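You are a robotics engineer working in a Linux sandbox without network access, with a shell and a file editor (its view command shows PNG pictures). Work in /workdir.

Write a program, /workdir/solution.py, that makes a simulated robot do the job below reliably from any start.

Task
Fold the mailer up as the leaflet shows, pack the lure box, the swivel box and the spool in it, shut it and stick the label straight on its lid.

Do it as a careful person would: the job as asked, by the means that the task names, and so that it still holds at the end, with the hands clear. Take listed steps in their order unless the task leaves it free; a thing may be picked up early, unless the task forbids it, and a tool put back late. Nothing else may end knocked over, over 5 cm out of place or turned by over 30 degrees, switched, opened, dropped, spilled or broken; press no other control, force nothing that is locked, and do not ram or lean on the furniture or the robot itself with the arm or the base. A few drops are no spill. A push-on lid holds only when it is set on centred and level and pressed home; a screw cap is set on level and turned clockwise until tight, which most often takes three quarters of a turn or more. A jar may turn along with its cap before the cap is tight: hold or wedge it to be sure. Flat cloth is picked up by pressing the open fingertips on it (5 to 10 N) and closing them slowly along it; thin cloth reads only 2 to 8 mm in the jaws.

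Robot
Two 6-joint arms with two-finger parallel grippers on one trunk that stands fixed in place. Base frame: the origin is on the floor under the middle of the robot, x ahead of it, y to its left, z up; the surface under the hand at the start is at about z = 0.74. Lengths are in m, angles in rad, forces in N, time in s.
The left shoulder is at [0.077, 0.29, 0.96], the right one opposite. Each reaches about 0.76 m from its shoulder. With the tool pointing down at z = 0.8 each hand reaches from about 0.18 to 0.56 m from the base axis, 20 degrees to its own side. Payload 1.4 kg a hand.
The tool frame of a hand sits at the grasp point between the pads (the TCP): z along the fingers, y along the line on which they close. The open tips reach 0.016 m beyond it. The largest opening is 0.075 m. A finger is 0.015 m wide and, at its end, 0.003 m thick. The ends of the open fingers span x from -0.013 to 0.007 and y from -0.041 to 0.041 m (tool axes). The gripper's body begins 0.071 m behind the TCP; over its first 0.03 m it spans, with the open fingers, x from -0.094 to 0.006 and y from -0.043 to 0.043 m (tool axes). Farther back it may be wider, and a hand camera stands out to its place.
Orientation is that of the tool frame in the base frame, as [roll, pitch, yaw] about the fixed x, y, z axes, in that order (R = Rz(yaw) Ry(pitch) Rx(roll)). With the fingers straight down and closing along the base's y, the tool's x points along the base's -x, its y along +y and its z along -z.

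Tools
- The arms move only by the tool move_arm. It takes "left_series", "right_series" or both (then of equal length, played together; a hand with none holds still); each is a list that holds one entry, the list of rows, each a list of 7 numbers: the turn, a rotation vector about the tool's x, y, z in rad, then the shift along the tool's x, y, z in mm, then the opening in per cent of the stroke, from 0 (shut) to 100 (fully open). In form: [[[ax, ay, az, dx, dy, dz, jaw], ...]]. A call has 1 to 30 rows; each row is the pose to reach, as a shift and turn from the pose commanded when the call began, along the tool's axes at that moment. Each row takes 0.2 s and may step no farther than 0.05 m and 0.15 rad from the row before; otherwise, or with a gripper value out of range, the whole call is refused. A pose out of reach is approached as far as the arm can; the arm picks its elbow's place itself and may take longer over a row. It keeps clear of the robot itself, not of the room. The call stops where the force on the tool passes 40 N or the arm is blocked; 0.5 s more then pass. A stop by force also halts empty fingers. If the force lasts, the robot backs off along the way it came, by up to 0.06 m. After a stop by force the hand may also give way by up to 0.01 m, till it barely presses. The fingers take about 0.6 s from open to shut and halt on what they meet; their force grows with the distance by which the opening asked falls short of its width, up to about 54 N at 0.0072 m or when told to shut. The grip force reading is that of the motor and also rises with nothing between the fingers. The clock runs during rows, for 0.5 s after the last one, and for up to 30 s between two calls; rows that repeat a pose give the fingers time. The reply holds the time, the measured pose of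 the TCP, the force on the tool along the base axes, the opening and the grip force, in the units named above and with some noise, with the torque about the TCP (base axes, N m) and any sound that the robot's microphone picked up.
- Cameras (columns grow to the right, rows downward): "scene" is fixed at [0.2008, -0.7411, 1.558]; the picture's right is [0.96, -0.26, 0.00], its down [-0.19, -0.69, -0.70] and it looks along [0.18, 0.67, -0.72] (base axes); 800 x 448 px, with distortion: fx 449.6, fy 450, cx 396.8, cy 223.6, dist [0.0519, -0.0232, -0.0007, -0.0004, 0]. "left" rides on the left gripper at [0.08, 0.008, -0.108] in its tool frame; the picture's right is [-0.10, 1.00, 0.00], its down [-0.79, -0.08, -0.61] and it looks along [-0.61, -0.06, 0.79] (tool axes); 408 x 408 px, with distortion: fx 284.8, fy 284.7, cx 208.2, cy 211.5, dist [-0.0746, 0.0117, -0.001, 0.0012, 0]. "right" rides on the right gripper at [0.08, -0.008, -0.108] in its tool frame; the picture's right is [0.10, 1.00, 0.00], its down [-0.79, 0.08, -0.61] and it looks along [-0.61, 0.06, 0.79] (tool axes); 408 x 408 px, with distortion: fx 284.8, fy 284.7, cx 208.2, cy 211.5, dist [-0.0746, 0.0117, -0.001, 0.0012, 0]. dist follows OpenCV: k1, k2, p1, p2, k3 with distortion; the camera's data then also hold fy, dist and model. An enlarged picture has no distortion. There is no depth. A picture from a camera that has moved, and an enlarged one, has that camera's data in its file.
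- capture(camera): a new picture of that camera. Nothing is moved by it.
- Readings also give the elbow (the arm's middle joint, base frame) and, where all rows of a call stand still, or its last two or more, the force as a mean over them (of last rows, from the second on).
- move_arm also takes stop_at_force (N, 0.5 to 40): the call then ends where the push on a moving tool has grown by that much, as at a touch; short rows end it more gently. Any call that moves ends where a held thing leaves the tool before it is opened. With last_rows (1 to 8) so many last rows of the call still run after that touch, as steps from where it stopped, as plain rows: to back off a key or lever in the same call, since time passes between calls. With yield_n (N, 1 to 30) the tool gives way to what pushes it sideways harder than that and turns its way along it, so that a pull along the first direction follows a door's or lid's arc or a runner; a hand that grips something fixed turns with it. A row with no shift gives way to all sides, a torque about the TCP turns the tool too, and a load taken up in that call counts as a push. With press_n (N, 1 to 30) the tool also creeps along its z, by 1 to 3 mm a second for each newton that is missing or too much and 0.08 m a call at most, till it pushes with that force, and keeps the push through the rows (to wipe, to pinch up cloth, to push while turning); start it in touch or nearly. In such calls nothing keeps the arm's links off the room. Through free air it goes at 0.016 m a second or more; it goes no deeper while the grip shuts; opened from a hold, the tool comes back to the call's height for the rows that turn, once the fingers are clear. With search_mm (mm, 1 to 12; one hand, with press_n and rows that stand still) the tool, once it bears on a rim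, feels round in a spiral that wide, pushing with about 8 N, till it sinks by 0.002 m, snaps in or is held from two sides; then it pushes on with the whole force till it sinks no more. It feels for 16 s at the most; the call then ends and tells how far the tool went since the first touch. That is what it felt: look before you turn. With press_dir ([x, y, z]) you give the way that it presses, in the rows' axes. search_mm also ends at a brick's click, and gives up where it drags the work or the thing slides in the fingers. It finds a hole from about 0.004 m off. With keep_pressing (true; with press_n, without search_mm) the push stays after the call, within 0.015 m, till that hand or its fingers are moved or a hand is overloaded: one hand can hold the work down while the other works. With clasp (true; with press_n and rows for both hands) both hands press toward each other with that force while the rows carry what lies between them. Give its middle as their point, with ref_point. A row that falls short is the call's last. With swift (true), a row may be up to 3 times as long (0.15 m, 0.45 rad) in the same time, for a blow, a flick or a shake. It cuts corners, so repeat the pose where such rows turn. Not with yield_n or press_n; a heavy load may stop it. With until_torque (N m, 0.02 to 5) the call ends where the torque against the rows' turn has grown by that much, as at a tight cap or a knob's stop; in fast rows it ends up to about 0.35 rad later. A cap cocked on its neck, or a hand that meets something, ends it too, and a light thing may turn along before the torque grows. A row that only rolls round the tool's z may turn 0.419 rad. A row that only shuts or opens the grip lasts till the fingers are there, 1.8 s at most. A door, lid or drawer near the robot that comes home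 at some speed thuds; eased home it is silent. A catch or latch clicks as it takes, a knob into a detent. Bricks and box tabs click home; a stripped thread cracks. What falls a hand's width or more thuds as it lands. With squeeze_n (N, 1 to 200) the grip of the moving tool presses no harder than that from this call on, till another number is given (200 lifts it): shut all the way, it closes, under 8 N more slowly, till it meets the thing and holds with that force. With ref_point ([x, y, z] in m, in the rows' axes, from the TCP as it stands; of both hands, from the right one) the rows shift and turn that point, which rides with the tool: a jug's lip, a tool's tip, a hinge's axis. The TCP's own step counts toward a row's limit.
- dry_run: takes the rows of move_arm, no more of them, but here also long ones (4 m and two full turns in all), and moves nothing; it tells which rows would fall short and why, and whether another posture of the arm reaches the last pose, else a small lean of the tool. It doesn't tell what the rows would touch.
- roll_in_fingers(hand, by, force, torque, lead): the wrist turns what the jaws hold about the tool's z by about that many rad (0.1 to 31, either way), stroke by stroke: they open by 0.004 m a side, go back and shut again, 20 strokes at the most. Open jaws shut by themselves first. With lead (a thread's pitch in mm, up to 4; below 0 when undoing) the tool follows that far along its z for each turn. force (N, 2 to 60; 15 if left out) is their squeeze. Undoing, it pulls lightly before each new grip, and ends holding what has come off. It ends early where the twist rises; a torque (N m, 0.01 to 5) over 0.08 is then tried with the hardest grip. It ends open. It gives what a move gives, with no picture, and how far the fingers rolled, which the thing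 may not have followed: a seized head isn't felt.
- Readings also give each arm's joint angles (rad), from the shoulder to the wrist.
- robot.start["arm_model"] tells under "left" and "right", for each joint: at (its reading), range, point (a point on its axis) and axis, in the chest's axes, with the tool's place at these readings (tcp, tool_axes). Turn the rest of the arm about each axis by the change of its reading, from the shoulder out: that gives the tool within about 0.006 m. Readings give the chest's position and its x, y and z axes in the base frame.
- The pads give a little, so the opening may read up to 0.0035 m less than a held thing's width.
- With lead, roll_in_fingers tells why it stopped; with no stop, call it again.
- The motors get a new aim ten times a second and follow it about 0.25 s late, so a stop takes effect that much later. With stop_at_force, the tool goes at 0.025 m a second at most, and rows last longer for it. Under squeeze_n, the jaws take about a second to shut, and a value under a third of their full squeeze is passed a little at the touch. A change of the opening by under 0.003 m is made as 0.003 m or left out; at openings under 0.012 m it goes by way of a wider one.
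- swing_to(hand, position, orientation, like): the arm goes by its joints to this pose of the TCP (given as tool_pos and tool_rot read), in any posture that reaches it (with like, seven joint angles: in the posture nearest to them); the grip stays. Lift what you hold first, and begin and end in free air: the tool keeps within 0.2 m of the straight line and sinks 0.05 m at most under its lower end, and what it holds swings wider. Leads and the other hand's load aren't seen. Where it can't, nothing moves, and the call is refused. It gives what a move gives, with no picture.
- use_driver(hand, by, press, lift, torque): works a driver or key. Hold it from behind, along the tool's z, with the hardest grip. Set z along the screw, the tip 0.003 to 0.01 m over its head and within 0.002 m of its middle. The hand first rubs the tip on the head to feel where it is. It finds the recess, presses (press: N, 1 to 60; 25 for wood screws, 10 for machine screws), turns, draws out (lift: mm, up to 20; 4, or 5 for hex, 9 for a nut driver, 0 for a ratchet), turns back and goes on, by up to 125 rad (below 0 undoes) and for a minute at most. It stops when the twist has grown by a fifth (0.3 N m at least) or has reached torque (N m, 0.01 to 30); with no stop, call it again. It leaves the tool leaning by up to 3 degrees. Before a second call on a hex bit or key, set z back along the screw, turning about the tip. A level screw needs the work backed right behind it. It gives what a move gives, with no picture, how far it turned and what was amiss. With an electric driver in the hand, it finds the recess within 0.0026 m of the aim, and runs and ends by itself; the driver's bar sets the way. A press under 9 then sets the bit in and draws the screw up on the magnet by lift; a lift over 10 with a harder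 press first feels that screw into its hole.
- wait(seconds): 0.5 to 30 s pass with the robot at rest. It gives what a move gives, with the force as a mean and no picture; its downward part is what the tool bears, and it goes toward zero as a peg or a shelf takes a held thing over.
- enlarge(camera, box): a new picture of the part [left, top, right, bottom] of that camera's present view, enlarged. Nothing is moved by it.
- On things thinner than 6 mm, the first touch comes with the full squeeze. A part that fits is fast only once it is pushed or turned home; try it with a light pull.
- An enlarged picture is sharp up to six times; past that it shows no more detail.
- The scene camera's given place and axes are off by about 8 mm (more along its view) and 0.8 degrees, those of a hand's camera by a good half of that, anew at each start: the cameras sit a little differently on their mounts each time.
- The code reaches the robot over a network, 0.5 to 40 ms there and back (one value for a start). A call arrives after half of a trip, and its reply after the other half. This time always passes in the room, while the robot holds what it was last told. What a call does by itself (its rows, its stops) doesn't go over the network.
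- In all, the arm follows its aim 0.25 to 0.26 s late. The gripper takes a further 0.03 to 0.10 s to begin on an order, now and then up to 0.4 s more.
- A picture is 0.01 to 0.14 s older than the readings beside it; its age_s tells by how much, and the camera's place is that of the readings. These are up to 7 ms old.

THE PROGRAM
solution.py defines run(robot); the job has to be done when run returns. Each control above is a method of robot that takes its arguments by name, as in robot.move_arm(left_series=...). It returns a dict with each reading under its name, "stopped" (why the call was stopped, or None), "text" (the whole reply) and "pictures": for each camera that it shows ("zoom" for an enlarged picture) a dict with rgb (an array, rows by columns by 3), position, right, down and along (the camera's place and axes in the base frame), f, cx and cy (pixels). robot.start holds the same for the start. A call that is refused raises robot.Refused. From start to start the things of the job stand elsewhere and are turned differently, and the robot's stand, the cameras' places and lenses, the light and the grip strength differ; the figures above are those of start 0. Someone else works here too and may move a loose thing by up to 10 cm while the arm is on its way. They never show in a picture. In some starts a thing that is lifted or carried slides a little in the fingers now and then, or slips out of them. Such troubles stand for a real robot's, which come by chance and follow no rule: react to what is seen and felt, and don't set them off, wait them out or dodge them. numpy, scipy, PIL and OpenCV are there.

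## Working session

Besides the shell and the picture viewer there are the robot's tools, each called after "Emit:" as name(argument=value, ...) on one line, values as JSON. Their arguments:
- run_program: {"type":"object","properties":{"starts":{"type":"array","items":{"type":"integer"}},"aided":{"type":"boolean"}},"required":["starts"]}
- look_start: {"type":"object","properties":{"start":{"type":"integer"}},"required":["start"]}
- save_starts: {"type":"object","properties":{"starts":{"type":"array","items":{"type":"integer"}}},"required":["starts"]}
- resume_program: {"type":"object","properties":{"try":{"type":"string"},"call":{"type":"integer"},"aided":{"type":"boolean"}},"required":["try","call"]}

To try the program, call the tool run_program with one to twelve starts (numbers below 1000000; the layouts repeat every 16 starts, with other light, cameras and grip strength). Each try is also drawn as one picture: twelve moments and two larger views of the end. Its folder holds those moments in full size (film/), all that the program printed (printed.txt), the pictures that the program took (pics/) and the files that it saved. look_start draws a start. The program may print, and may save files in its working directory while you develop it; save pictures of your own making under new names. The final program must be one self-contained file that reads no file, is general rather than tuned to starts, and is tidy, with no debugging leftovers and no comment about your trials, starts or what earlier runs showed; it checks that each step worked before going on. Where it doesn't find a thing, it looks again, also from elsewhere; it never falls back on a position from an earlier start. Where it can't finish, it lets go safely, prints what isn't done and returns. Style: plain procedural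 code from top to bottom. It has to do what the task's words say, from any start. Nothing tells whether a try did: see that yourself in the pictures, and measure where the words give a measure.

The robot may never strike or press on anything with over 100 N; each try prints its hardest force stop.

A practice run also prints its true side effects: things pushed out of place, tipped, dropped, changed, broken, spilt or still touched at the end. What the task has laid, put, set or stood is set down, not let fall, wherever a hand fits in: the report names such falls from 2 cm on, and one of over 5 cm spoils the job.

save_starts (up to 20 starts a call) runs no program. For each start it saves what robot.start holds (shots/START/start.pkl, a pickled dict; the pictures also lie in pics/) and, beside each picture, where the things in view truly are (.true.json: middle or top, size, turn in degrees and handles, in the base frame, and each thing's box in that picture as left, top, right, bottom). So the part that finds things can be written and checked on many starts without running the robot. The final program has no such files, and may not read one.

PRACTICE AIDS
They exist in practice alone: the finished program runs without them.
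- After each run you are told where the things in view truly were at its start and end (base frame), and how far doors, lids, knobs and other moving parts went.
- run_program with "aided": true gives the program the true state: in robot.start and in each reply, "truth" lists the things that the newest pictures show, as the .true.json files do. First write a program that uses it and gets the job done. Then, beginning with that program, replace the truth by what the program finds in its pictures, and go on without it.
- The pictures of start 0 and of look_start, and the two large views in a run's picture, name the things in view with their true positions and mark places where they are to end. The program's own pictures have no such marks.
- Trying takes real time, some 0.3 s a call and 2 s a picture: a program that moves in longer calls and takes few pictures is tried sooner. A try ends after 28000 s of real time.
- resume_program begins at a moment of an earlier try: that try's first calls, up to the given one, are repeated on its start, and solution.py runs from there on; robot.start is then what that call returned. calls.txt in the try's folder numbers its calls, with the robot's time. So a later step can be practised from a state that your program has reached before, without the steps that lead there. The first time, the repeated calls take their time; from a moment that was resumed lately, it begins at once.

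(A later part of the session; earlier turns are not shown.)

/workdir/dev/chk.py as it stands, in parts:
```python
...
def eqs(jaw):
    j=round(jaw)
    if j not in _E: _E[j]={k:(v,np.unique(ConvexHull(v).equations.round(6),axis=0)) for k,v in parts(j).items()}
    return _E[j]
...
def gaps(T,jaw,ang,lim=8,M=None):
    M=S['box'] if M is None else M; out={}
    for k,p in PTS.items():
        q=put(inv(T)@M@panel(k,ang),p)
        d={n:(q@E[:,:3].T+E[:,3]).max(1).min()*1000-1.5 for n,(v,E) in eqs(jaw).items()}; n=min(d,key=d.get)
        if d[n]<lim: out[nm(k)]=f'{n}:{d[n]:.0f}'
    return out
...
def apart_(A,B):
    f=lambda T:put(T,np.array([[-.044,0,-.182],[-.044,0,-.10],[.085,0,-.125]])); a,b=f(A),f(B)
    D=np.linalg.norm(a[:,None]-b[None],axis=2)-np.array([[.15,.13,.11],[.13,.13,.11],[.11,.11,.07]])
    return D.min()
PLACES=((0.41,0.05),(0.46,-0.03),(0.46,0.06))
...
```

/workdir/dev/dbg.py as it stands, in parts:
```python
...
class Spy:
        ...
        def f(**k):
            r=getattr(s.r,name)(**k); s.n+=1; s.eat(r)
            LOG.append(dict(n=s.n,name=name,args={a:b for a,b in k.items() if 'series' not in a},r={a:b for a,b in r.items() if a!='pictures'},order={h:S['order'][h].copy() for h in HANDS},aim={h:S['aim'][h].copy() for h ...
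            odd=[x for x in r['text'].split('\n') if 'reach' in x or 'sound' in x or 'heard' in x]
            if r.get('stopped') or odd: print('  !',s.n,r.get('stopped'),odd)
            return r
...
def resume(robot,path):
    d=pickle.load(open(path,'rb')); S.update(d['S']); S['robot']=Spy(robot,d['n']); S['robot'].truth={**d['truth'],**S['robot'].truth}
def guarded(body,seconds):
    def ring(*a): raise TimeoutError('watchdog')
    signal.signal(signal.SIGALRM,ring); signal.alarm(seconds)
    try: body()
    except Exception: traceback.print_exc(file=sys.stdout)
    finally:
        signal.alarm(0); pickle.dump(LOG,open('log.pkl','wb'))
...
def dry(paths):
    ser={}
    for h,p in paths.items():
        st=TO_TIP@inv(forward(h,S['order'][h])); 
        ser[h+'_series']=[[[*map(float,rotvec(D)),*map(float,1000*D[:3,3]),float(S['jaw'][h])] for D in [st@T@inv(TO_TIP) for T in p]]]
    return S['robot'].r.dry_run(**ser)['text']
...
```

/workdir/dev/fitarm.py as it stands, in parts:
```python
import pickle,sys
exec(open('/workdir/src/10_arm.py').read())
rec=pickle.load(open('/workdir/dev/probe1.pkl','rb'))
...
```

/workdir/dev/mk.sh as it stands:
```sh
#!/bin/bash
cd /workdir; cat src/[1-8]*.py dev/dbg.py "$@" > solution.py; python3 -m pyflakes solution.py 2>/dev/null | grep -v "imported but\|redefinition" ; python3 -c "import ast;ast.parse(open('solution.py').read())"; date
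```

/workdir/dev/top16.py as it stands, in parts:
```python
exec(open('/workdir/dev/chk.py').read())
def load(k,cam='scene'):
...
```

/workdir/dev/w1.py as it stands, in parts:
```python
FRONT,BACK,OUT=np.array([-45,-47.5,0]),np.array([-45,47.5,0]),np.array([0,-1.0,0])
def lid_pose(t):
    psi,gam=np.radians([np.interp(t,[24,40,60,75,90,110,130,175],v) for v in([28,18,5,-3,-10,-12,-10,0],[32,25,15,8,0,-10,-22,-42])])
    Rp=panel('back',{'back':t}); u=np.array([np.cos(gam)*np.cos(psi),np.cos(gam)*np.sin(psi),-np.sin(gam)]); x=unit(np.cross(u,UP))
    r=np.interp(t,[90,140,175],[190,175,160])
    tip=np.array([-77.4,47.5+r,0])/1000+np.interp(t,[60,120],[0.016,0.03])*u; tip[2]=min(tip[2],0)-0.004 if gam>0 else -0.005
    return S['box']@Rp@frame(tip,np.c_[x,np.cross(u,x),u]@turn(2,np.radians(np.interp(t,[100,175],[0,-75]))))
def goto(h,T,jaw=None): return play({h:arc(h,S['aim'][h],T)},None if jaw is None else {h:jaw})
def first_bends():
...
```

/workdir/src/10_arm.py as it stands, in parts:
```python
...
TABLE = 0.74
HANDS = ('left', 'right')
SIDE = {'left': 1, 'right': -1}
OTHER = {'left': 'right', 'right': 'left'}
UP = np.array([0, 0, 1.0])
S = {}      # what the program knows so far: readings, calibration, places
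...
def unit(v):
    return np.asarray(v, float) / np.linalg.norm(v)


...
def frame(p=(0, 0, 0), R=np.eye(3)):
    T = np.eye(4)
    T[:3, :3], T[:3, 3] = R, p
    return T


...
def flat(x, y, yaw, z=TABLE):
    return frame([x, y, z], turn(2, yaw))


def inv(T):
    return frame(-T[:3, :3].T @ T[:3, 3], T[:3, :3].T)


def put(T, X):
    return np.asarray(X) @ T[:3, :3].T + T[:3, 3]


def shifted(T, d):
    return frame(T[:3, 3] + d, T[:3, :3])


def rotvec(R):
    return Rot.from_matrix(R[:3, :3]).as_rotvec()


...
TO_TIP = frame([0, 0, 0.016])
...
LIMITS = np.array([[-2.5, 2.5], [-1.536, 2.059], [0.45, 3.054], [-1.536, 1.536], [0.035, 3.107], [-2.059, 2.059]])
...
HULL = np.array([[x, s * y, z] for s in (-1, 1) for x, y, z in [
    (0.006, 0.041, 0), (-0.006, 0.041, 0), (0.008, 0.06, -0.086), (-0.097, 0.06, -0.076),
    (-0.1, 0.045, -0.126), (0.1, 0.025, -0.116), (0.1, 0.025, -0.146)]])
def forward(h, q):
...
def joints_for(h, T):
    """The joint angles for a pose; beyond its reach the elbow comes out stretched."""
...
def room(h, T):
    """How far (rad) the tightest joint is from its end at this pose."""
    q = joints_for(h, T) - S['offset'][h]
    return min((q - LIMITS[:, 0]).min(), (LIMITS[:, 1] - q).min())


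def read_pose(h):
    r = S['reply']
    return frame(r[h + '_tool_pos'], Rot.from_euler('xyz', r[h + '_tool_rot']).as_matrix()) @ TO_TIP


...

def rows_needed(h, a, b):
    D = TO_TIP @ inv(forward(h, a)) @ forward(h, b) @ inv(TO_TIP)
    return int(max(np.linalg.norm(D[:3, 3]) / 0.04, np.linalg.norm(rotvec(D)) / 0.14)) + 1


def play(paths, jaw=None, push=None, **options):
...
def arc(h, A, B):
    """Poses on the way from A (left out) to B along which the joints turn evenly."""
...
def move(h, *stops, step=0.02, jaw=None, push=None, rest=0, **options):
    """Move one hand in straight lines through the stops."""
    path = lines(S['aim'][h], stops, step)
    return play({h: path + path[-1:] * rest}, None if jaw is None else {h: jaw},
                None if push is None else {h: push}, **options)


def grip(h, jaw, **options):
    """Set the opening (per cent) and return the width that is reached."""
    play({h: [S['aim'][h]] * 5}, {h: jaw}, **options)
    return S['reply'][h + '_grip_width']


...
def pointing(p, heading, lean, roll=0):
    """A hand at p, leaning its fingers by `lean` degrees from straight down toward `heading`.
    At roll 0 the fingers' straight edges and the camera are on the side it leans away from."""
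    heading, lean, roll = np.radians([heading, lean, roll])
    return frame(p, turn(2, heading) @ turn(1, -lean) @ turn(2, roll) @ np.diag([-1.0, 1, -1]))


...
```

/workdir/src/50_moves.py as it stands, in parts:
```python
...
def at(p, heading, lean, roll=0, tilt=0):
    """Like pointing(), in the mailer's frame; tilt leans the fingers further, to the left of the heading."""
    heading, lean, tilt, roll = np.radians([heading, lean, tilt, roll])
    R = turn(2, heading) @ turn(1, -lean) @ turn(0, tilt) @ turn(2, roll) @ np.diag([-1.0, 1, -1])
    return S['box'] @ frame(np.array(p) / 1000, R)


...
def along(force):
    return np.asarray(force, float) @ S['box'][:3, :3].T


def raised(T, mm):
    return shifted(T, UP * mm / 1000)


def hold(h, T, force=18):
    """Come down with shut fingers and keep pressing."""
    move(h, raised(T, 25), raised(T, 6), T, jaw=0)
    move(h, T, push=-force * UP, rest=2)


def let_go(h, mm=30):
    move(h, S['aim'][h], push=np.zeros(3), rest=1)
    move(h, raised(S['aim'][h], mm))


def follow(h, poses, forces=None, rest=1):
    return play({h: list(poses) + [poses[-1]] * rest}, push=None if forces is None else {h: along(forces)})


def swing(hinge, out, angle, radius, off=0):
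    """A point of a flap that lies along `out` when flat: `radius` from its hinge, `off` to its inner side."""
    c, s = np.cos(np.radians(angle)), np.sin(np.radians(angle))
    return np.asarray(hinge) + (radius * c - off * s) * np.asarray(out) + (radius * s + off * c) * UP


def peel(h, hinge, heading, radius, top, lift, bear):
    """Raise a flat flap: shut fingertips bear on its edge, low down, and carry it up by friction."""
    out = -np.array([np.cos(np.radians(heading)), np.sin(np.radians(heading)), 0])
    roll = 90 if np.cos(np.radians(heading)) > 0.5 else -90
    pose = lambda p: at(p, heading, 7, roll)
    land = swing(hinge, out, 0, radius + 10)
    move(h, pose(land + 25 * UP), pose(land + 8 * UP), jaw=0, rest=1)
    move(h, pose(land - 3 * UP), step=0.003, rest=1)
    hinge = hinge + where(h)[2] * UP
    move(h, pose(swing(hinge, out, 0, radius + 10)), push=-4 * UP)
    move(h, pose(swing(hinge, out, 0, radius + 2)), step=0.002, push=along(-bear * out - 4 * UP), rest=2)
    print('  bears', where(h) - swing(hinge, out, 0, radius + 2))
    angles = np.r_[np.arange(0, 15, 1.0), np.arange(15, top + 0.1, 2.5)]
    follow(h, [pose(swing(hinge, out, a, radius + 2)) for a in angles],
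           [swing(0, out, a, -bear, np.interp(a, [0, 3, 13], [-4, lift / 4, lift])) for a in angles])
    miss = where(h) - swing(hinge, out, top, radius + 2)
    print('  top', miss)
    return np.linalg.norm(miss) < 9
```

```bash
cd /workdir; python3 - <<'EOF'
s=open('src/10_arm.py').read()
s=s.replace('''def rows_needed(h, a, b):
    D = TO_TIP @ inv(forward(h, a)) @ forward(h, b) @ inv(TO_TIP)
    return int(max(np.linalg.norm(D[:3, 3]) / 0.04, np.linalg.norm(rotvec(D)) / 0.14)) + 1
''','''def rows_needed(h, a, b):
    poses = [forward(h, a + (b - a) * k / 4) @ inv(TO_TIP) for k in range(5)]
    steps = [inv(A) @ B for A, B in zip(poses, poses[1:])]
    return int(4 * max(max(np.linalg.norm(D[:3, 3]) / 0.04, np.linalg.norm(rotvec(D)) / 0.135) for D in steps)) + 1
''')
open('src/10_arm.py','w').write(s)
s=open('src/50_moves.py').read()
s=s[:s.index('def peel')]+'''def travel(h, *stops, jaw=None):
    """Go through free air, from stop to stop."""
    path = [T for A, B in zip((S['aim'][h],) + stops, stops) for T in arc(h, A, B)]
    return play({h: path}, None if jaw is None else {h: jaw})


def aside(h):
    """Out of the other hand's way, above the mailer's flaps."""
    x, y = S['box'][:2, 3]
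    return pointing([x - 0.07, y + 0.26 * SIDE[h], 0.9], -12 * SIDE[h], 5)


def peel(h, hinge, heading, radius, top, lift, bear):
    """Raise a flat flap: one open finger bears on its edge, low down, and carries it up by friction."""
    out = -np.array([np.cos(np.radians(heading)), np.sin(np.radians(heading)), 0])
    roll = 90 if out[0] < -0.5 else -90
    finger = frame([0, 0.0375 * np.sign(roll), 0])

    def pose(angle, beyond=0, above=0):
        return at(swing(hinge, out, angle, radius + beyond) + above * UP, heading, 10, roll) @ inv(finger)

    def miss(angle):
        return 1000 * (inv(S['box'])[:3, :3] @ (hand(h) @ finger - pose(angle) @ finger)[:3, 3])

    travel(h, pose(0, 8, 45), jaw=100)
    move(h, pose(0, 8, 8), rest=1)
    move(h, pose(0, 8, -3), step=0.003, rest=1)
    hinge = hinge + miss(0)[2] * UP
    move(h, pose(0, 8), push=-3 * UP)
    move(h, pose(0), step=0.002, push=along(-bear * out - 3 * UP), rest=2)
    print('  bears', miss(0), hinge[2])
    angles = np.r_[np.arange(0, 12, 60 / radius), np.arange(12, top + 0.1, 2.5)]
    follow(h, [pose(a) for a in angles],
           [swing(0, out, a, -bear, np.interp(a, [0, 200 / radius, 14], [-3, lift / 4, lift])) for a in angles])
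    print('  top', miss(angles[-1]))
    return pose
'''
open('src/50_moves.py','w').write(s)
EOF
cat > dev/mock.py <<'EOF'
# python3 dev/mock.py file... 'code' : runs the sequence without physics, prints clearance trouble
import sys,inspect
exec(open('/workdir/dev/chk.py').read())
for f_ in sys.argv[1:-1]: exec(compile(open(f_).read(),f_,'exec'))
class R_: 
    n=0
    def wait(s,**k): return {}
def play(paths,jaw=None,push=None,**o):
    S['jaw'].update(jaw or {}); n=max(len(p) for p in paths.values()); bad={}; S['rows']+=n+2.5
    st=inspect.stack(); fn=[f.function for f in st]; free='travel' in fn
    for k in range(n):
        for h,p in paths.items(): S['aim'][h]=p[min(k,len(p)-1)]
        for h in paths:
            T=S['aim'][h]; q=joints_for(h,T); m=np.degrees(np.minimum(q-LIMITS[:,0],LIMITS[:,1]-q))
            V={k_:put(T,v[0]) for k_,v in eqs(S['jaw'][h]).items()}; hi=np.vstack([v for k_,v in V.items() if k_[0]!='f']); al=np.vstack(list(V.values())); al=al[np.abs(al[:,1])<0.42]
            c={f'room{m.argmin()+1}':(m.min(),7),'table':((hi[:,2].min()-TABLE)*1000,12),'body':(al[:,0].min()*1000 if len(al) else 999,178),'apart':(apart_(T,S['aim'][OTHER[h]])*1000,-13)}
            if (free and k%2==0) or (k==n-1 and VERB):
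                for a,b in gaps(T,S['jaw'][h],S['angles'],9 if free else 4).items():
                    if free or b[0]!='f': c[a+'='+b.split(':')[0]+('(trav)' if free else '')]=(float(b.split(':')[1]),9)
            for a,(v,lim) in c.items():
                if v<lim: bad[h[0]+' '+a]=min(v,bad.get(h[0]+' '+a,999))
    if bad: print('  ',[f'{f.function}:{f.lineno}' for f in st[1:] if f.filename!='<string>' and f.function!='<module>'][:2],' '.join(f'{a}:{v:.0f}' for a,v in bad.items()))
    return True
def hand(h): return S['aim'][h]
def see(tag,cam='scene',box=False,**k): return dict(S['angles'])
def snap(*a,**k): pass
def mark(*a): pass
_print=print
def print(*a,**k):
    if a and a[0]=='  ' or a and str(a[0]).startswith('#'): _print(*a,**k)
VERB=True
for x,y in PLACES:
    S.update(box=flat(x,y,-np.pi/2),jaw={h:0 for h in HANDS},angles={},robot=R_(),rows=0,reply={h+'_grip_width':0.003 for h in HANDS}); S['aim']={h:aside(h) for h in HANDS}
    print('#',x,y); exec(sys.argv[-1]); VERB=False
print('# seconds',S['rows']*0.2)
EOF
python3 - <<'EOF'
s=open('/workdir/dev/w1.py').read()
s=s[:s.index('def goto')]+'''def bend(name,most): S['angles'][name]=max(S['angles'].get(name,0),0.58*(most-15))
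def first_bends():
    H=at([20,72,2],178,38,0); travel('right',raised(H,40)); hold('right',H,18)
    pose=peel('left',BACK+[25,0,0],90,168,57,1.9,3.5); see('V','left'); snap('V')
    follow('left',[pose(t) for t in range(54,20,-4)],np.zeros(3)); move('left',pose(21,15)); bend('back',57); a=see('V free','left')['back']
    let_go('right',40); travel('right',aside('right')); see('V alone','left'); mark('V'); front_pinch(a)
def front_pinch(a):
    e=swing(BACK*[0,1,0],OUT,a,168)
    G=lambda p,l:at(p,90,l,-90); d=np.array([0,np.sin(np.radians(30)),-np.cos(np.radians(30))])
    g=e+24*d+[0,-4,0]
    move('left',G(e+[0,-22,8],30),G(g+[0,-12,-6],30),jaw=70); snap('fork'); move('left',G(g,30),jaw=0,rest=4); see('pinched','left'); print(S['reply']['left_grip_width']); snap('pinched')
    move('left',G(swing(FRONT*[0,1,0],OUT,62,48),26),push=-5*UP,rest=2,step=0.008); see('bent','left'); snap('bent'); bend('front',60)
    move('left',S['aim']['left'],push=np.zeros(3),jaw=70,rest=4); move('left',shifted(S['aim']['left'],along([0,-0.03,0.0])),shifted(S['aim']['left'],along([0,-0.05,0.06])),step=0.01); see('let go','left',True); mark('P')
def back_wall():
    H=at([40,-25,2],105,40,90); travel('left',aside('left'),jaw=0); travel('right',raised(H,80))
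    hold('right',H,18); a=see('floor held','right',True)['back']
    T=lid_pose(a-2); travel('left',raised(T@frame([0,0,-0.09]),30)); move('left',T@frame([0,0,-0.03]),T,step=0.01); snap('under')
    def F(t): return swing(0,-OUT,t,-np.interp(t,[100,130,175],[0,1.0,0]),np.interp(t,[a,a+25],[0,1.7]))
    ts=np.arange(a,126,4); S['angles']['back']=125; follow('left',[lid_pose(t) for t in ts],[F(t) for t in ts]); see('126','right'); snap('126')
    let_go('right',8); move('right',shifted(S['aim']['right'],along([0.15,-0.01,0.03]))); see('unheld','right')
    ts=np.arange(128,173,4); S['angles']['back']=170; follow('left',[lid_pose(t) for t in ts],[F(t) for t in ts]); see('172'); snap('172')
    S['angles']['back']=90; follow('left',[lid_pose(t) for t in range(170,70,-5)],np.zeros(3)); move('left',S['aim']['left']@frame([0,0,-0.11])); see('back free','scene',True)
    travel('left',aside('left')); mark('B')
def front_wall():
    a=see('now')['front']
    P=lambda t,r=60,o=-4:at(swing(FRONT+[5,0,1.5],OUT,t,r,o),90,15,-90,-28)
    E=lambda t,o=0:at(swing(FRONT+[5,0,1.5],OUT,t,73)+[0,o,-15],90,15,-90,-28)
    H=at([58,12,2],168,30,10); move('right',raised(S['aim']['right'],60)); travel('right',shifted(H,along([0.02,-0.035,0.07])))
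    move('right',shifted(H,along([0,-0.012,0.03]))); hold('right',H,22); travel('left',raised(E(a,-16),60))
    move('left',E(a,-14),E(a,-2),step=0.008); move('left',E(a,-2),push=along([0,3,0]),rest=1)
    ts=np.arange(a,119,4); S['angles']['front']=118; follow('left',[E(t,-2) if t<70 else P(t) for t in ts],[swing(0,OUT,t,-np.interp(t,[30,60,100,120],[4,1,1,3]),np.interp(t,[a,a+25],[0,4.5])) for t in ts]); see('118'); snap('118')
    let_go('right',10); move('right',shifted(S['aim']['right'],along([0.08,0,0.07]))); see('unheld')
    ts=np.arange(120,176,4); S['angles']['front']=175; follow('left',[P(t,56) for t in ts],[swing(0,OUT,t,-np.interp(t,[120,160],[3,0]),5.5) for t in ts]); see('175'); snap('175')
    S['angles']['front']=90; follow('left',[P(t) for t in range(170,70,-6)],np.zeros(3)); move('left',raised(S['aim']['left'],60)); see('front free','scene',True); snap('walls'); mark('F')
'''
open('/workdir/dev/w1.py','w').write(s)
EOF
time python3 dev/mock.py dev/w1.py 'first_bends(); back_wall(); front_wall()'
```

```text
# 0.41 0.05
   ['front_pinch:18', 'first_bends:13'] l body:144
   ['front_pinch:18', 'first_bends:13'] l body:174
   ['front_pinch:20', 'first_bends:13'] l body:163
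   ['back_wall:23'] r front=body:3
   ['back_wall:23'] r front=body:3
   ['back_wall:26'] l room5:7
   ['back_wall:27'] r front=body:3
   ['back_wall:29'] l room5:7
   ['back_wall:29'] l room5:3 l room4:-24
   ['back_wall:30'] l room4:-21
   ['front_wall:36'] r lid=body:-1 r tuck=body:3 r wing+1=body:-1
   ['front_wall:36'] r lid=body:-1 r tuck=body:3 r wing+1=body:-1
   ['front_wall:39'] r front=F+1:-5 r lid=body:-1 r tuck=body:3 r front_ear+1=F+1:-4 r wing+1=body:-1
   ['front_wall:39'] r front=F+1:-1 r lid=body:-1 r tuck=body:2 r front_ear+1=F+1:-1 r wing+1=body:-1
# 0.46 -0.03
   ['back_wall:29'] l room5:5
# 0.46 0.06
   ['back_wall:26'] l room5:6 l room6:6
   ['back_wall:28'] l room6:7
   ['back_wall:29'] l room6:6 l room5:6
   ['back_wall:29'] l room5:3 l room4:-44
   ['back_wall:30'] l room4:-41
# seconds 114.2
real	0m2.093s
user	0m2.128s
sys	0m0.072s
```

```bash
cd /workdir; sed -i 's/\[28,18,5,-3,-10,-12,-10,0\]/[28,18,3,-8,-15,-16,-12,0]/; s/np.interp(t,\[100,175\],\[0,-75\])/np.interp(t,[80,130,175],[0,-42,-78])/; s/range(170,70,-5)/range(170,80,-5)/' dev/w1.py
sed -i 's/G(e+\[0,-22,8\],30),G(g+\[0,-12,-6\],30)/G(e+[0,-20,8],20),G(g+[0,-12,-6],26)/; s/G(g,30),jaw=0/G(g,28),jaw=0/; s/move(.left.,shifted(S\[.aim.\]\[.left.\],along(\[0,-0.03,0.0\])),shifted(S\[.aim.\]\[.left.\],along(\[0,-0.05,0.06\])),step=0.01)/move("left",G([0,-100,25],20),G([0,-115,75],10),step=0.01)/' dev/w1.py
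python3 dev/mock.py dev/w1.py 'first_bends(); back_wall(); front_wall()' | grep -v "r lid\|r front"
cat > dev/e20.py <<'EOF'
def run(robot):
    def body():
        resume(robot,'/workdir/runs/026_start0/state_std.pkl'); S['angles']={}
        play({h:arc(h,S['aim'][h],aside(h)) for h in HANDS})
        first_bends(); back_wall(); front_wall()
    guarded(body,700)
EOF
dev/mk.sh dev/w1.py dev/e20.py
```

```text
# 0.41 0.05
   ['front_pinch:18', 'first_bends:13'] l body:174
   ['back_wall:29'] l room4:-15
   ['back_wall:30'] l room4:-13
# 0.46 -0.03
# 0.46 0.06
   ['back_wall:29'] l room4:-39
   ['back_wall:30'] l room4:-35
# seconds 113.0
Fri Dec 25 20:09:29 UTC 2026
```

Emit:
resume_program(try="026_start0", call=43, aided=true)

```text
start 0: the program ran to its end; ended at 200 s after 88 calls; force stops 1, the hardest at 40 N; side effects: none; picture: runs/029_start0/film.png
truly, at the start (base frame, m): mailer middle [0.403, -0.021, 0.741], turned -100.0 degrees; lure box middle [0.64, 0.154, 0.748], turned 14.0 degrees; mailer inside top [0.407, -0.022, 0.743], turned -100.0 degrees; swivel box middle [0.357, 0.381, 0.748], turned -87.0 degrees; spool middle [0.608, 0.283, 0.748], turned -90.0 degrees; label middle [0.443, -0.424, 0.815], turned -69.0 degrees; mailer left front ear middle [0.34, 0.102, 0.741], turned to -0.0 degrees (shut 90.0, open 0.0); mailer right front ear middle [0.303, -0.116, 0.741], turned to -0.0 degrees (shut 90.0, open 0.0); mailer front wall middle [0.32, -0.007, 0.741], turned to -0.0 degrees (shut 90.0, open 0.0); mailer left outer wall middle [0.425, 0.107, 0.741], turned to -0.0 degrees (shut 90.0, open 0.0); mailer left wall top middle [0.432, 0.147, 0.741], turned to 0.0 degrees (shut 90.0, open 0.0); mailer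 left inner wall middle [0.438, 0.185, 0.741], turned to 0.0 degrees (shut 90.0, open 0.0); mailer right outer wall middle [0.381, -0.149, 0.741], turned to -0.0 degrees (shut 90.0, open 0.0); mailer right wall top middle [0.374, -0.188, 0.741], turned to 0.0 degrees (shut 90.0, open 0.0); mailer right inner wall middle [0.368, -0.227, 0.741], turned to 0.0 degrees (shut 90.0, open 0.0); mailer left back ear middle [0.503, 0.074, 0.741], turned to 0.0 degrees (shut 90.0, open 0.0)
truly, at the end (base frame, m): mailer middle [0.448, 0.004, 0.742], turned -90.0 degrees; lure box middle [0.646, 0.17, 0.748], turned -2.0 degrees; mailer inside top [0.452, 0.004, 0.743], turned -90.0 degrees; swivel box middle [0.357, 0.381, 0.748], turned -87.0 degrees; spool middle [0.608, 0.283, 0.748], turned -90.0 degrees; label middle [0.443, -0.424, 0.815], turned -69.0 degrees; mailer front wall middle [0.364, 0.004, 0.742], turned to 0.2 degrees (shut 90.0, open 0.0); mailer left front ear middle [0.365, 0.115, 0.742], turned to 0.0 degrees (shut 90.0, open 0.0); mailer left outer wall middle [0.448, 0.134, 0.742], turned to 0.0 degrees (shut 90.0, open 0.0); mailer left wall top middle [0.448, 0.174, 0.742], turned to 0.0 degrees (shut 90.0, open 0.0); mailer right back ear middle [0.531, -0.106, 0.742], turned to 0.1 degrees (shut 90.0, open 0.0); mailer right outer wall middle [0.448, -0.126, 0.742], turned to 0.0 degrees (shut 90.0, open 0.0); mailer right front ear middle [0.366, -0.107, 0.742], turned to 0.0 degrees (shut 90.0, open 0.0); mailer right wall top middle [0.448, -0.165, 0.742], turned to 0.1 degrees (shut 90.0, open 0.0); mailer back wall middle [0.532, 0.005, 0.742], turned to -0.0 degrees (shut 90.0, open 0.0); mailer left back ear middle [0.53, 0.115, 0.742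], turned to 0.0 degrees (shut 90.0, open 0.0)
truly, parts that move: mailer left front ear turns from 90 (shut) to 0 (open) degrees: -0 at the start, -0 to -0 on the way, 0 at the end; mailer right front ear turns from 90 (shut) to 0 (open) degrees: -0 at the start, -0 to -0 on the way, 0 at the end; mailer front wall turns from 90 (shut) to 0 (open) degrees: -0 at the start, -0 to 0.2 on the way, 0.2 at the end; mailer left outer wall turns from 90 (shut) to 0 (open) degrees: -0 at the start, -0 to -0 on the way, 0 at the end; mailer left wall top turns from 90 (shut) to 0 (open) degrees: 0 at the start, 0 to 0 on the way, 0 at the end; mailer left inner wall turns from 90 (shut) to 0 (open) degrees: 0 at the start, 0 to 0 on the way, -0 at the end; mailer right outer wall turns from 90 (shut) to 0 (open) degrees: -0 at the start, -0 to -0 on the way, 0 at the end; mailer right wall top turns from 90 (shut) to 0 (open) degrees: 0 at the start, 0 to 0.1 on the way, 0.1 at the end
  ! 52 None ['left hand out of reach, approached as far as the arm can: row 7 (row 7: the arm would meet the other arm; short by 0.008 m and 0.017 rad)']
  bears [-0.1  2.9 -0.8] 1.0250121439138171
  ! 54 None ['left hand out of reach, approached as far as the arm can: row 2 (row 2: the arm would meet the other arm; short by 0.025 m and 0.035 rad)']
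  top [  -0.1  -73.4 -141.1]
[56] V: M(439,4,742,y-89,t0) 
  ! 59 None ['left hand out of reach, approached as far as the arm can: row 1 (row 1: the arm would meet the other arm; short by 0.021 m and 0.0 rad)']
  ! 61 None ['left hand out of reach, approached as far as the arm can: row 1 (row 1: the arm would meet the other arm; short by 0.007 m and 0.0 rad)']
[63] V free: M(439,4,742,y-89,t0) 
[67] V alone: M(439,4,742,y-89,t0) 
== mark V 67
  ! 68 stopped in row 6 (left hand): the force on the tool passed its limit at 40 N (the readings are from after the stop); the commanded pose is now the measured one []
[72] pinched: M(439,4,742,y-89,t0) 
0.0496
[75] bent: M(439,4,742,y-89,t0) 
[79] let go: M(439,4,742,y-89,t0) 
== mark P 79
[84] floor held: M(445,6,741,y-90,t0) 
  ! 88 stopped in row 30 (left hand): the arm was blocked; the commanded pose is now the measured one []
[90] 126: M(445,6,741,y-90,t0) 
[95] unheld: M(445,6,742,y-90,t0) 
  ! 96 None ['left hand out of reach, approached as far as the arm can: row 1 (row 1: joint 3, 4 at its end (1 is at the shoulder); short by 0.01 m and 0.035 rad)']
[98] 172: M(445,6,742,y-90,t0) 
  ! 100 None ['left hand out of reach, approached as far as the arm can: row 1 (row 1: joint 3, 4 at its end (1 is at the shoulder); short by 0.01 m and 0.035 rad)']
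  ! 102 None ['left hand out of reach, approached as far as the arm can: row 3 (row 3: joint 4 at its end (1 is at the shoulder); short by 0.012 m and 0.017 rad)']
[104] back free: M(445,6,742,y-90,t0) 
== mark B 105
[106] now: M(445,6,742,y-90,t0) 
[117] 118: M(445,6,742,y-90,t0) 
  ! 119 None ['right hand out of reach, approached as far as the arm can: row 5 (row 5: the arm would meet the other arm; short by 0.021 m and 0.052 rad)']
  ! 120 None ['right hand out of reach, approached as far as the arm can: row 1 (row 1: the arm would meet the other arm; short by 0.025 m and 0.017 rad)']
[122] unheld: M(445,6,742,y-90,t0) 
[124] 175: M(448,4,741,y-90,t0) 
[128] front free: M(448,4,742,y-90,t0) 
== mark F 129
```

```bash
cd /workdir; cat > dev/e21.py <<'EOF'
import re
def run(robot):
    def body():
        resume(robot,'/workdir/runs/026_start0/state_std.pkl'); rng=np.random.default_rng(1); rec=[]
        play({'left':arc('left',S['aim']['left'],aside('left'))},{'left':0})
        for k,(hd,lean,roll,jaw) in enumerate(((178,38,0,0),(180,48,-90,0),(110,40,90,0),(120,0,0,100),(150,25,-45,0))):
            travel('right',at([20,0,90],hd,lean,roll),jaw=jaw); Tr=read_pose('right'); S['jaw']['left']=100*(k%2); grip('left',100*(k%2)); n=0
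            for i in range(600):
                if n>=55: break
                u=unit(np.array([0,0.5,0])+rng.normal(size=3)*[1,0.6,0.5])
                if u[1]<-0.1: continue
                T=pointing([0,0,0],rng.uniform(-130,30),rng.uniform(0,65),rng.uniform(-180,180)); c=put(Tr,[-0.02,0,-0.11]+rng.normal(size=3)*0.03)
                T=shifted(T,c-put(T,[-0.02,0,-0.11]+rng.normal(size=3)*0.03))
                p=[shifted(T,u*d) for d in np.linspace(0.27,0.09,29)]
                if min(room('left',P) for P in p[::4])<0.1 or min(put(P,HULL)[:,0].min() for P in p)<0.2: continue
                n+=1; t=dry({'left':p}); rec.append((Tr,jaw,S['jaw']['left'],p,t))
        pickle.dump(rec,open('probe2.pkl','wb')); print(len(rec)); print(rec[0][-1][:600])
    guarded(body,500)
EOF
dev/mk.sh dev/e21.py
```

```text
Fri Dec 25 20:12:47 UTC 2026
```

Emit:
resume_program(try="026_start0", call=43)

```text
start 0: the program ran to its end; ended at 120 s after 286 calls; force stops 0; side effects: none; picture: runs/030_start0/film.png
truly, at the start (base frame, m): mailer middle [0.403, -0.021, 0.741], turned -100.0 degrees; lure box middle [0.64, 0.154, 0.748], turned 14.0 degrees; mailer inside top [0.407, -0.022, 0.743], turned -100.0 degrees; swivel box middle [0.357, 0.381, 0.748], turned -87.0 degrees; spool middle [0.608, 0.283, 0.748], turned -90.0 degrees; label middle [0.443, -0.424, 0.815], turned -69.0 degrees; mailer left front ear middle [0.34, 0.102, 0.741], turned to -0.0 degrees (shut 90.0, open 0.0); mailer right front ear middle [0.303, -0.116, 0.741], turned to -0.0 degrees (shut 90.0, open 0.0); mailer front wall middle [0.32, -0.007, 0.741], turned to -0.0 degrees (shut 90.0, open 0.0); mailer left outer wall middle [0.425, 0.107, 0.741], turned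 to -0.0 degrees (shut 90.0, open 0.0); mailer left wall top middle [0.432, 0.147, 0.741], turned to 0.0 degrees (shut 90.0, open 0.0); mailer left inner wall middle [0.438, 0.185, 0.741], turned to 0.0 degrees (shut 90.0, open 0.0); mailer right outer wall middle [0.381, -0.149, 0.741], turned to -0.0 degrees (shut 90.0, open 0.0); mailer right wall top middle [0.374, -0.188, 0.741], turned to 0.0 degrees (shut 90.0, open 0.0); mailer right inner wall middle [0.368, -0.227, 0.741], turned to 0.0 degrees (shut 90.0, open 0.0); mailer left back ear middle [0.503, 0.074, 0.741], turned to 0.0 degrees (shut 90.0, open 0.0)
truly, at the end (base frame, m): mailer middle [0.437, 0.003, 0.742], turned -90.0 degrees; lure box middle [0.645, 0.168, 0.748], turned 0.0 degrees; mailer inside top [0.441, 0.003, 0.743], turned -90.0 degrees; swivel box middle [0.357, 0.381, 0.748], turned -87.0 degrees; spool middle [0.608, 0.283, 0.748], turned -90.0 degrees; label middle [0.443, -0.424, 0.815], turned -69.0 degrees; mailer front wall middle [0.354, 0.002, 0.742], turned to 0.1 degrees (shut 90.0, open 0.0); mailer back wall middle [0.522, 0.003, 0.742], turned to -0.0 degrees (shut 90.0, open 0.0); mailer right outer wall middle [0.439, -0.127, 0.742], turned to -0.0 degrees (shut 90.0, open 0.0); mailer right front ear middle [0.356, -0.109, 0.742], turned to 0.0 degrees (shut 90.0, open 0.0); mailer right back ear middle [0.521, -0.107, 0.742], turned to 0.0 degrees (shut 90.0, open 0.0); mailer right wall top middle [0.439, -0.167, 0.742], turned to 0.1 degrees (shut 90.0, open 0.0); mailer left outer wall middle [0.436, 0.133, 0.742], turned to -0.0 degrees (shut 90.0, open 0.0); mailer left front ear middle [0.354, 0.113, 0.742], turned to 0.0 degrees (shut 90.0, open 0.0);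 mailer left back ear middle [0.519, 0.114, 0.742], turned to 0.0 degrees (shut 90.0, open 0.0); mailer left inner wall middle [0.436, 0.211, 0.742], turned to 0.0 degrees (shut 90.0, open 0.0)
truly, parts that move: mailer left front ear turns from 90 (shut) to 0 (open) degrees: -0 at the start, -0 to -0 on the way, 0 at the end; mailer right front ear turns from 90 (shut) to 0 (open) degrees: -0 at the start, -0 to -0 on the way, 0 at the end; mailer front wall turns from 90 (shut) to 0 (open) degrees: -0 at the start, -0 to 0.1 on the way, 0.1 at the end; mailer left outer wall turns from 90 (shut) to 0 (open) degrees: -0 at the start, -0 to -0 on the way, -0 at the end; mailer left wall top turns from 90 (shut) to 0 (open) degrees: 0 at the start, 0 to 0 on the way, 0 at the end; mailer left inner wall turns from 90 (shut) to 0 (open) degrees: 0 at the start, 0 to 0 on the way, 0 at the end; mailer right outer wall turns from 90 (shut) to 0 (open) degrees: -0 at the start, -0 to -0 on the way, -0 at the end; mailer right wall top turns from 90 (shut) to 0 (open) degrees: 0 at the start, 0 to 0.1 on the way, 0.1 at the end
275
left hand would fall short: row 28, 29 (row 28: the arm would meet the other arm; short by 0.009 m and 0.0 rad; no clear posture reaches the last pose from here; it does with the tool turned by [-0.244, 0.035, -0.087] rad about the base axes)
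```

```bash
cd /workdir; ls; ls src dev runs | head -120
```

```text
dev
pics
runs
shots
solution.py
src
start0
v
dev:
base0.py
chk.py
dbg.py
e1.py
e10.py
e11.py
e12.py
e13.py
e14.py
e15.py
e16.py
e17.py
e18.py
e19.py
e2.py
e20.py
e21.py
e3.py
e4.py
e5.py
e6.py
e7.py
e8.py
e9.py
fitarm.py
kin.py
mk.sh
mock.py
mont.py
probe1.pkl
top16.py
vis0.py
w1.py

runs:
002_start9
003_start9
004_start9
005_start8
006_start14
007_start0
007_start15
007_start2
007_start8
008_start0
009_start2
009_start5
010_start0
011_start0
012_start0
013_start0
014_start0
015_start0
016_start0
017_start0
018_start0
019_start0
020_start0
021_start0
022_start0
023_start0
024_start0
025_start0
026_start0
027_start0
028_start0
029_start0
030_start0

src:
10_arm.py
20_cam.py
30_blank.py
40_model.py
50_moves.py
```

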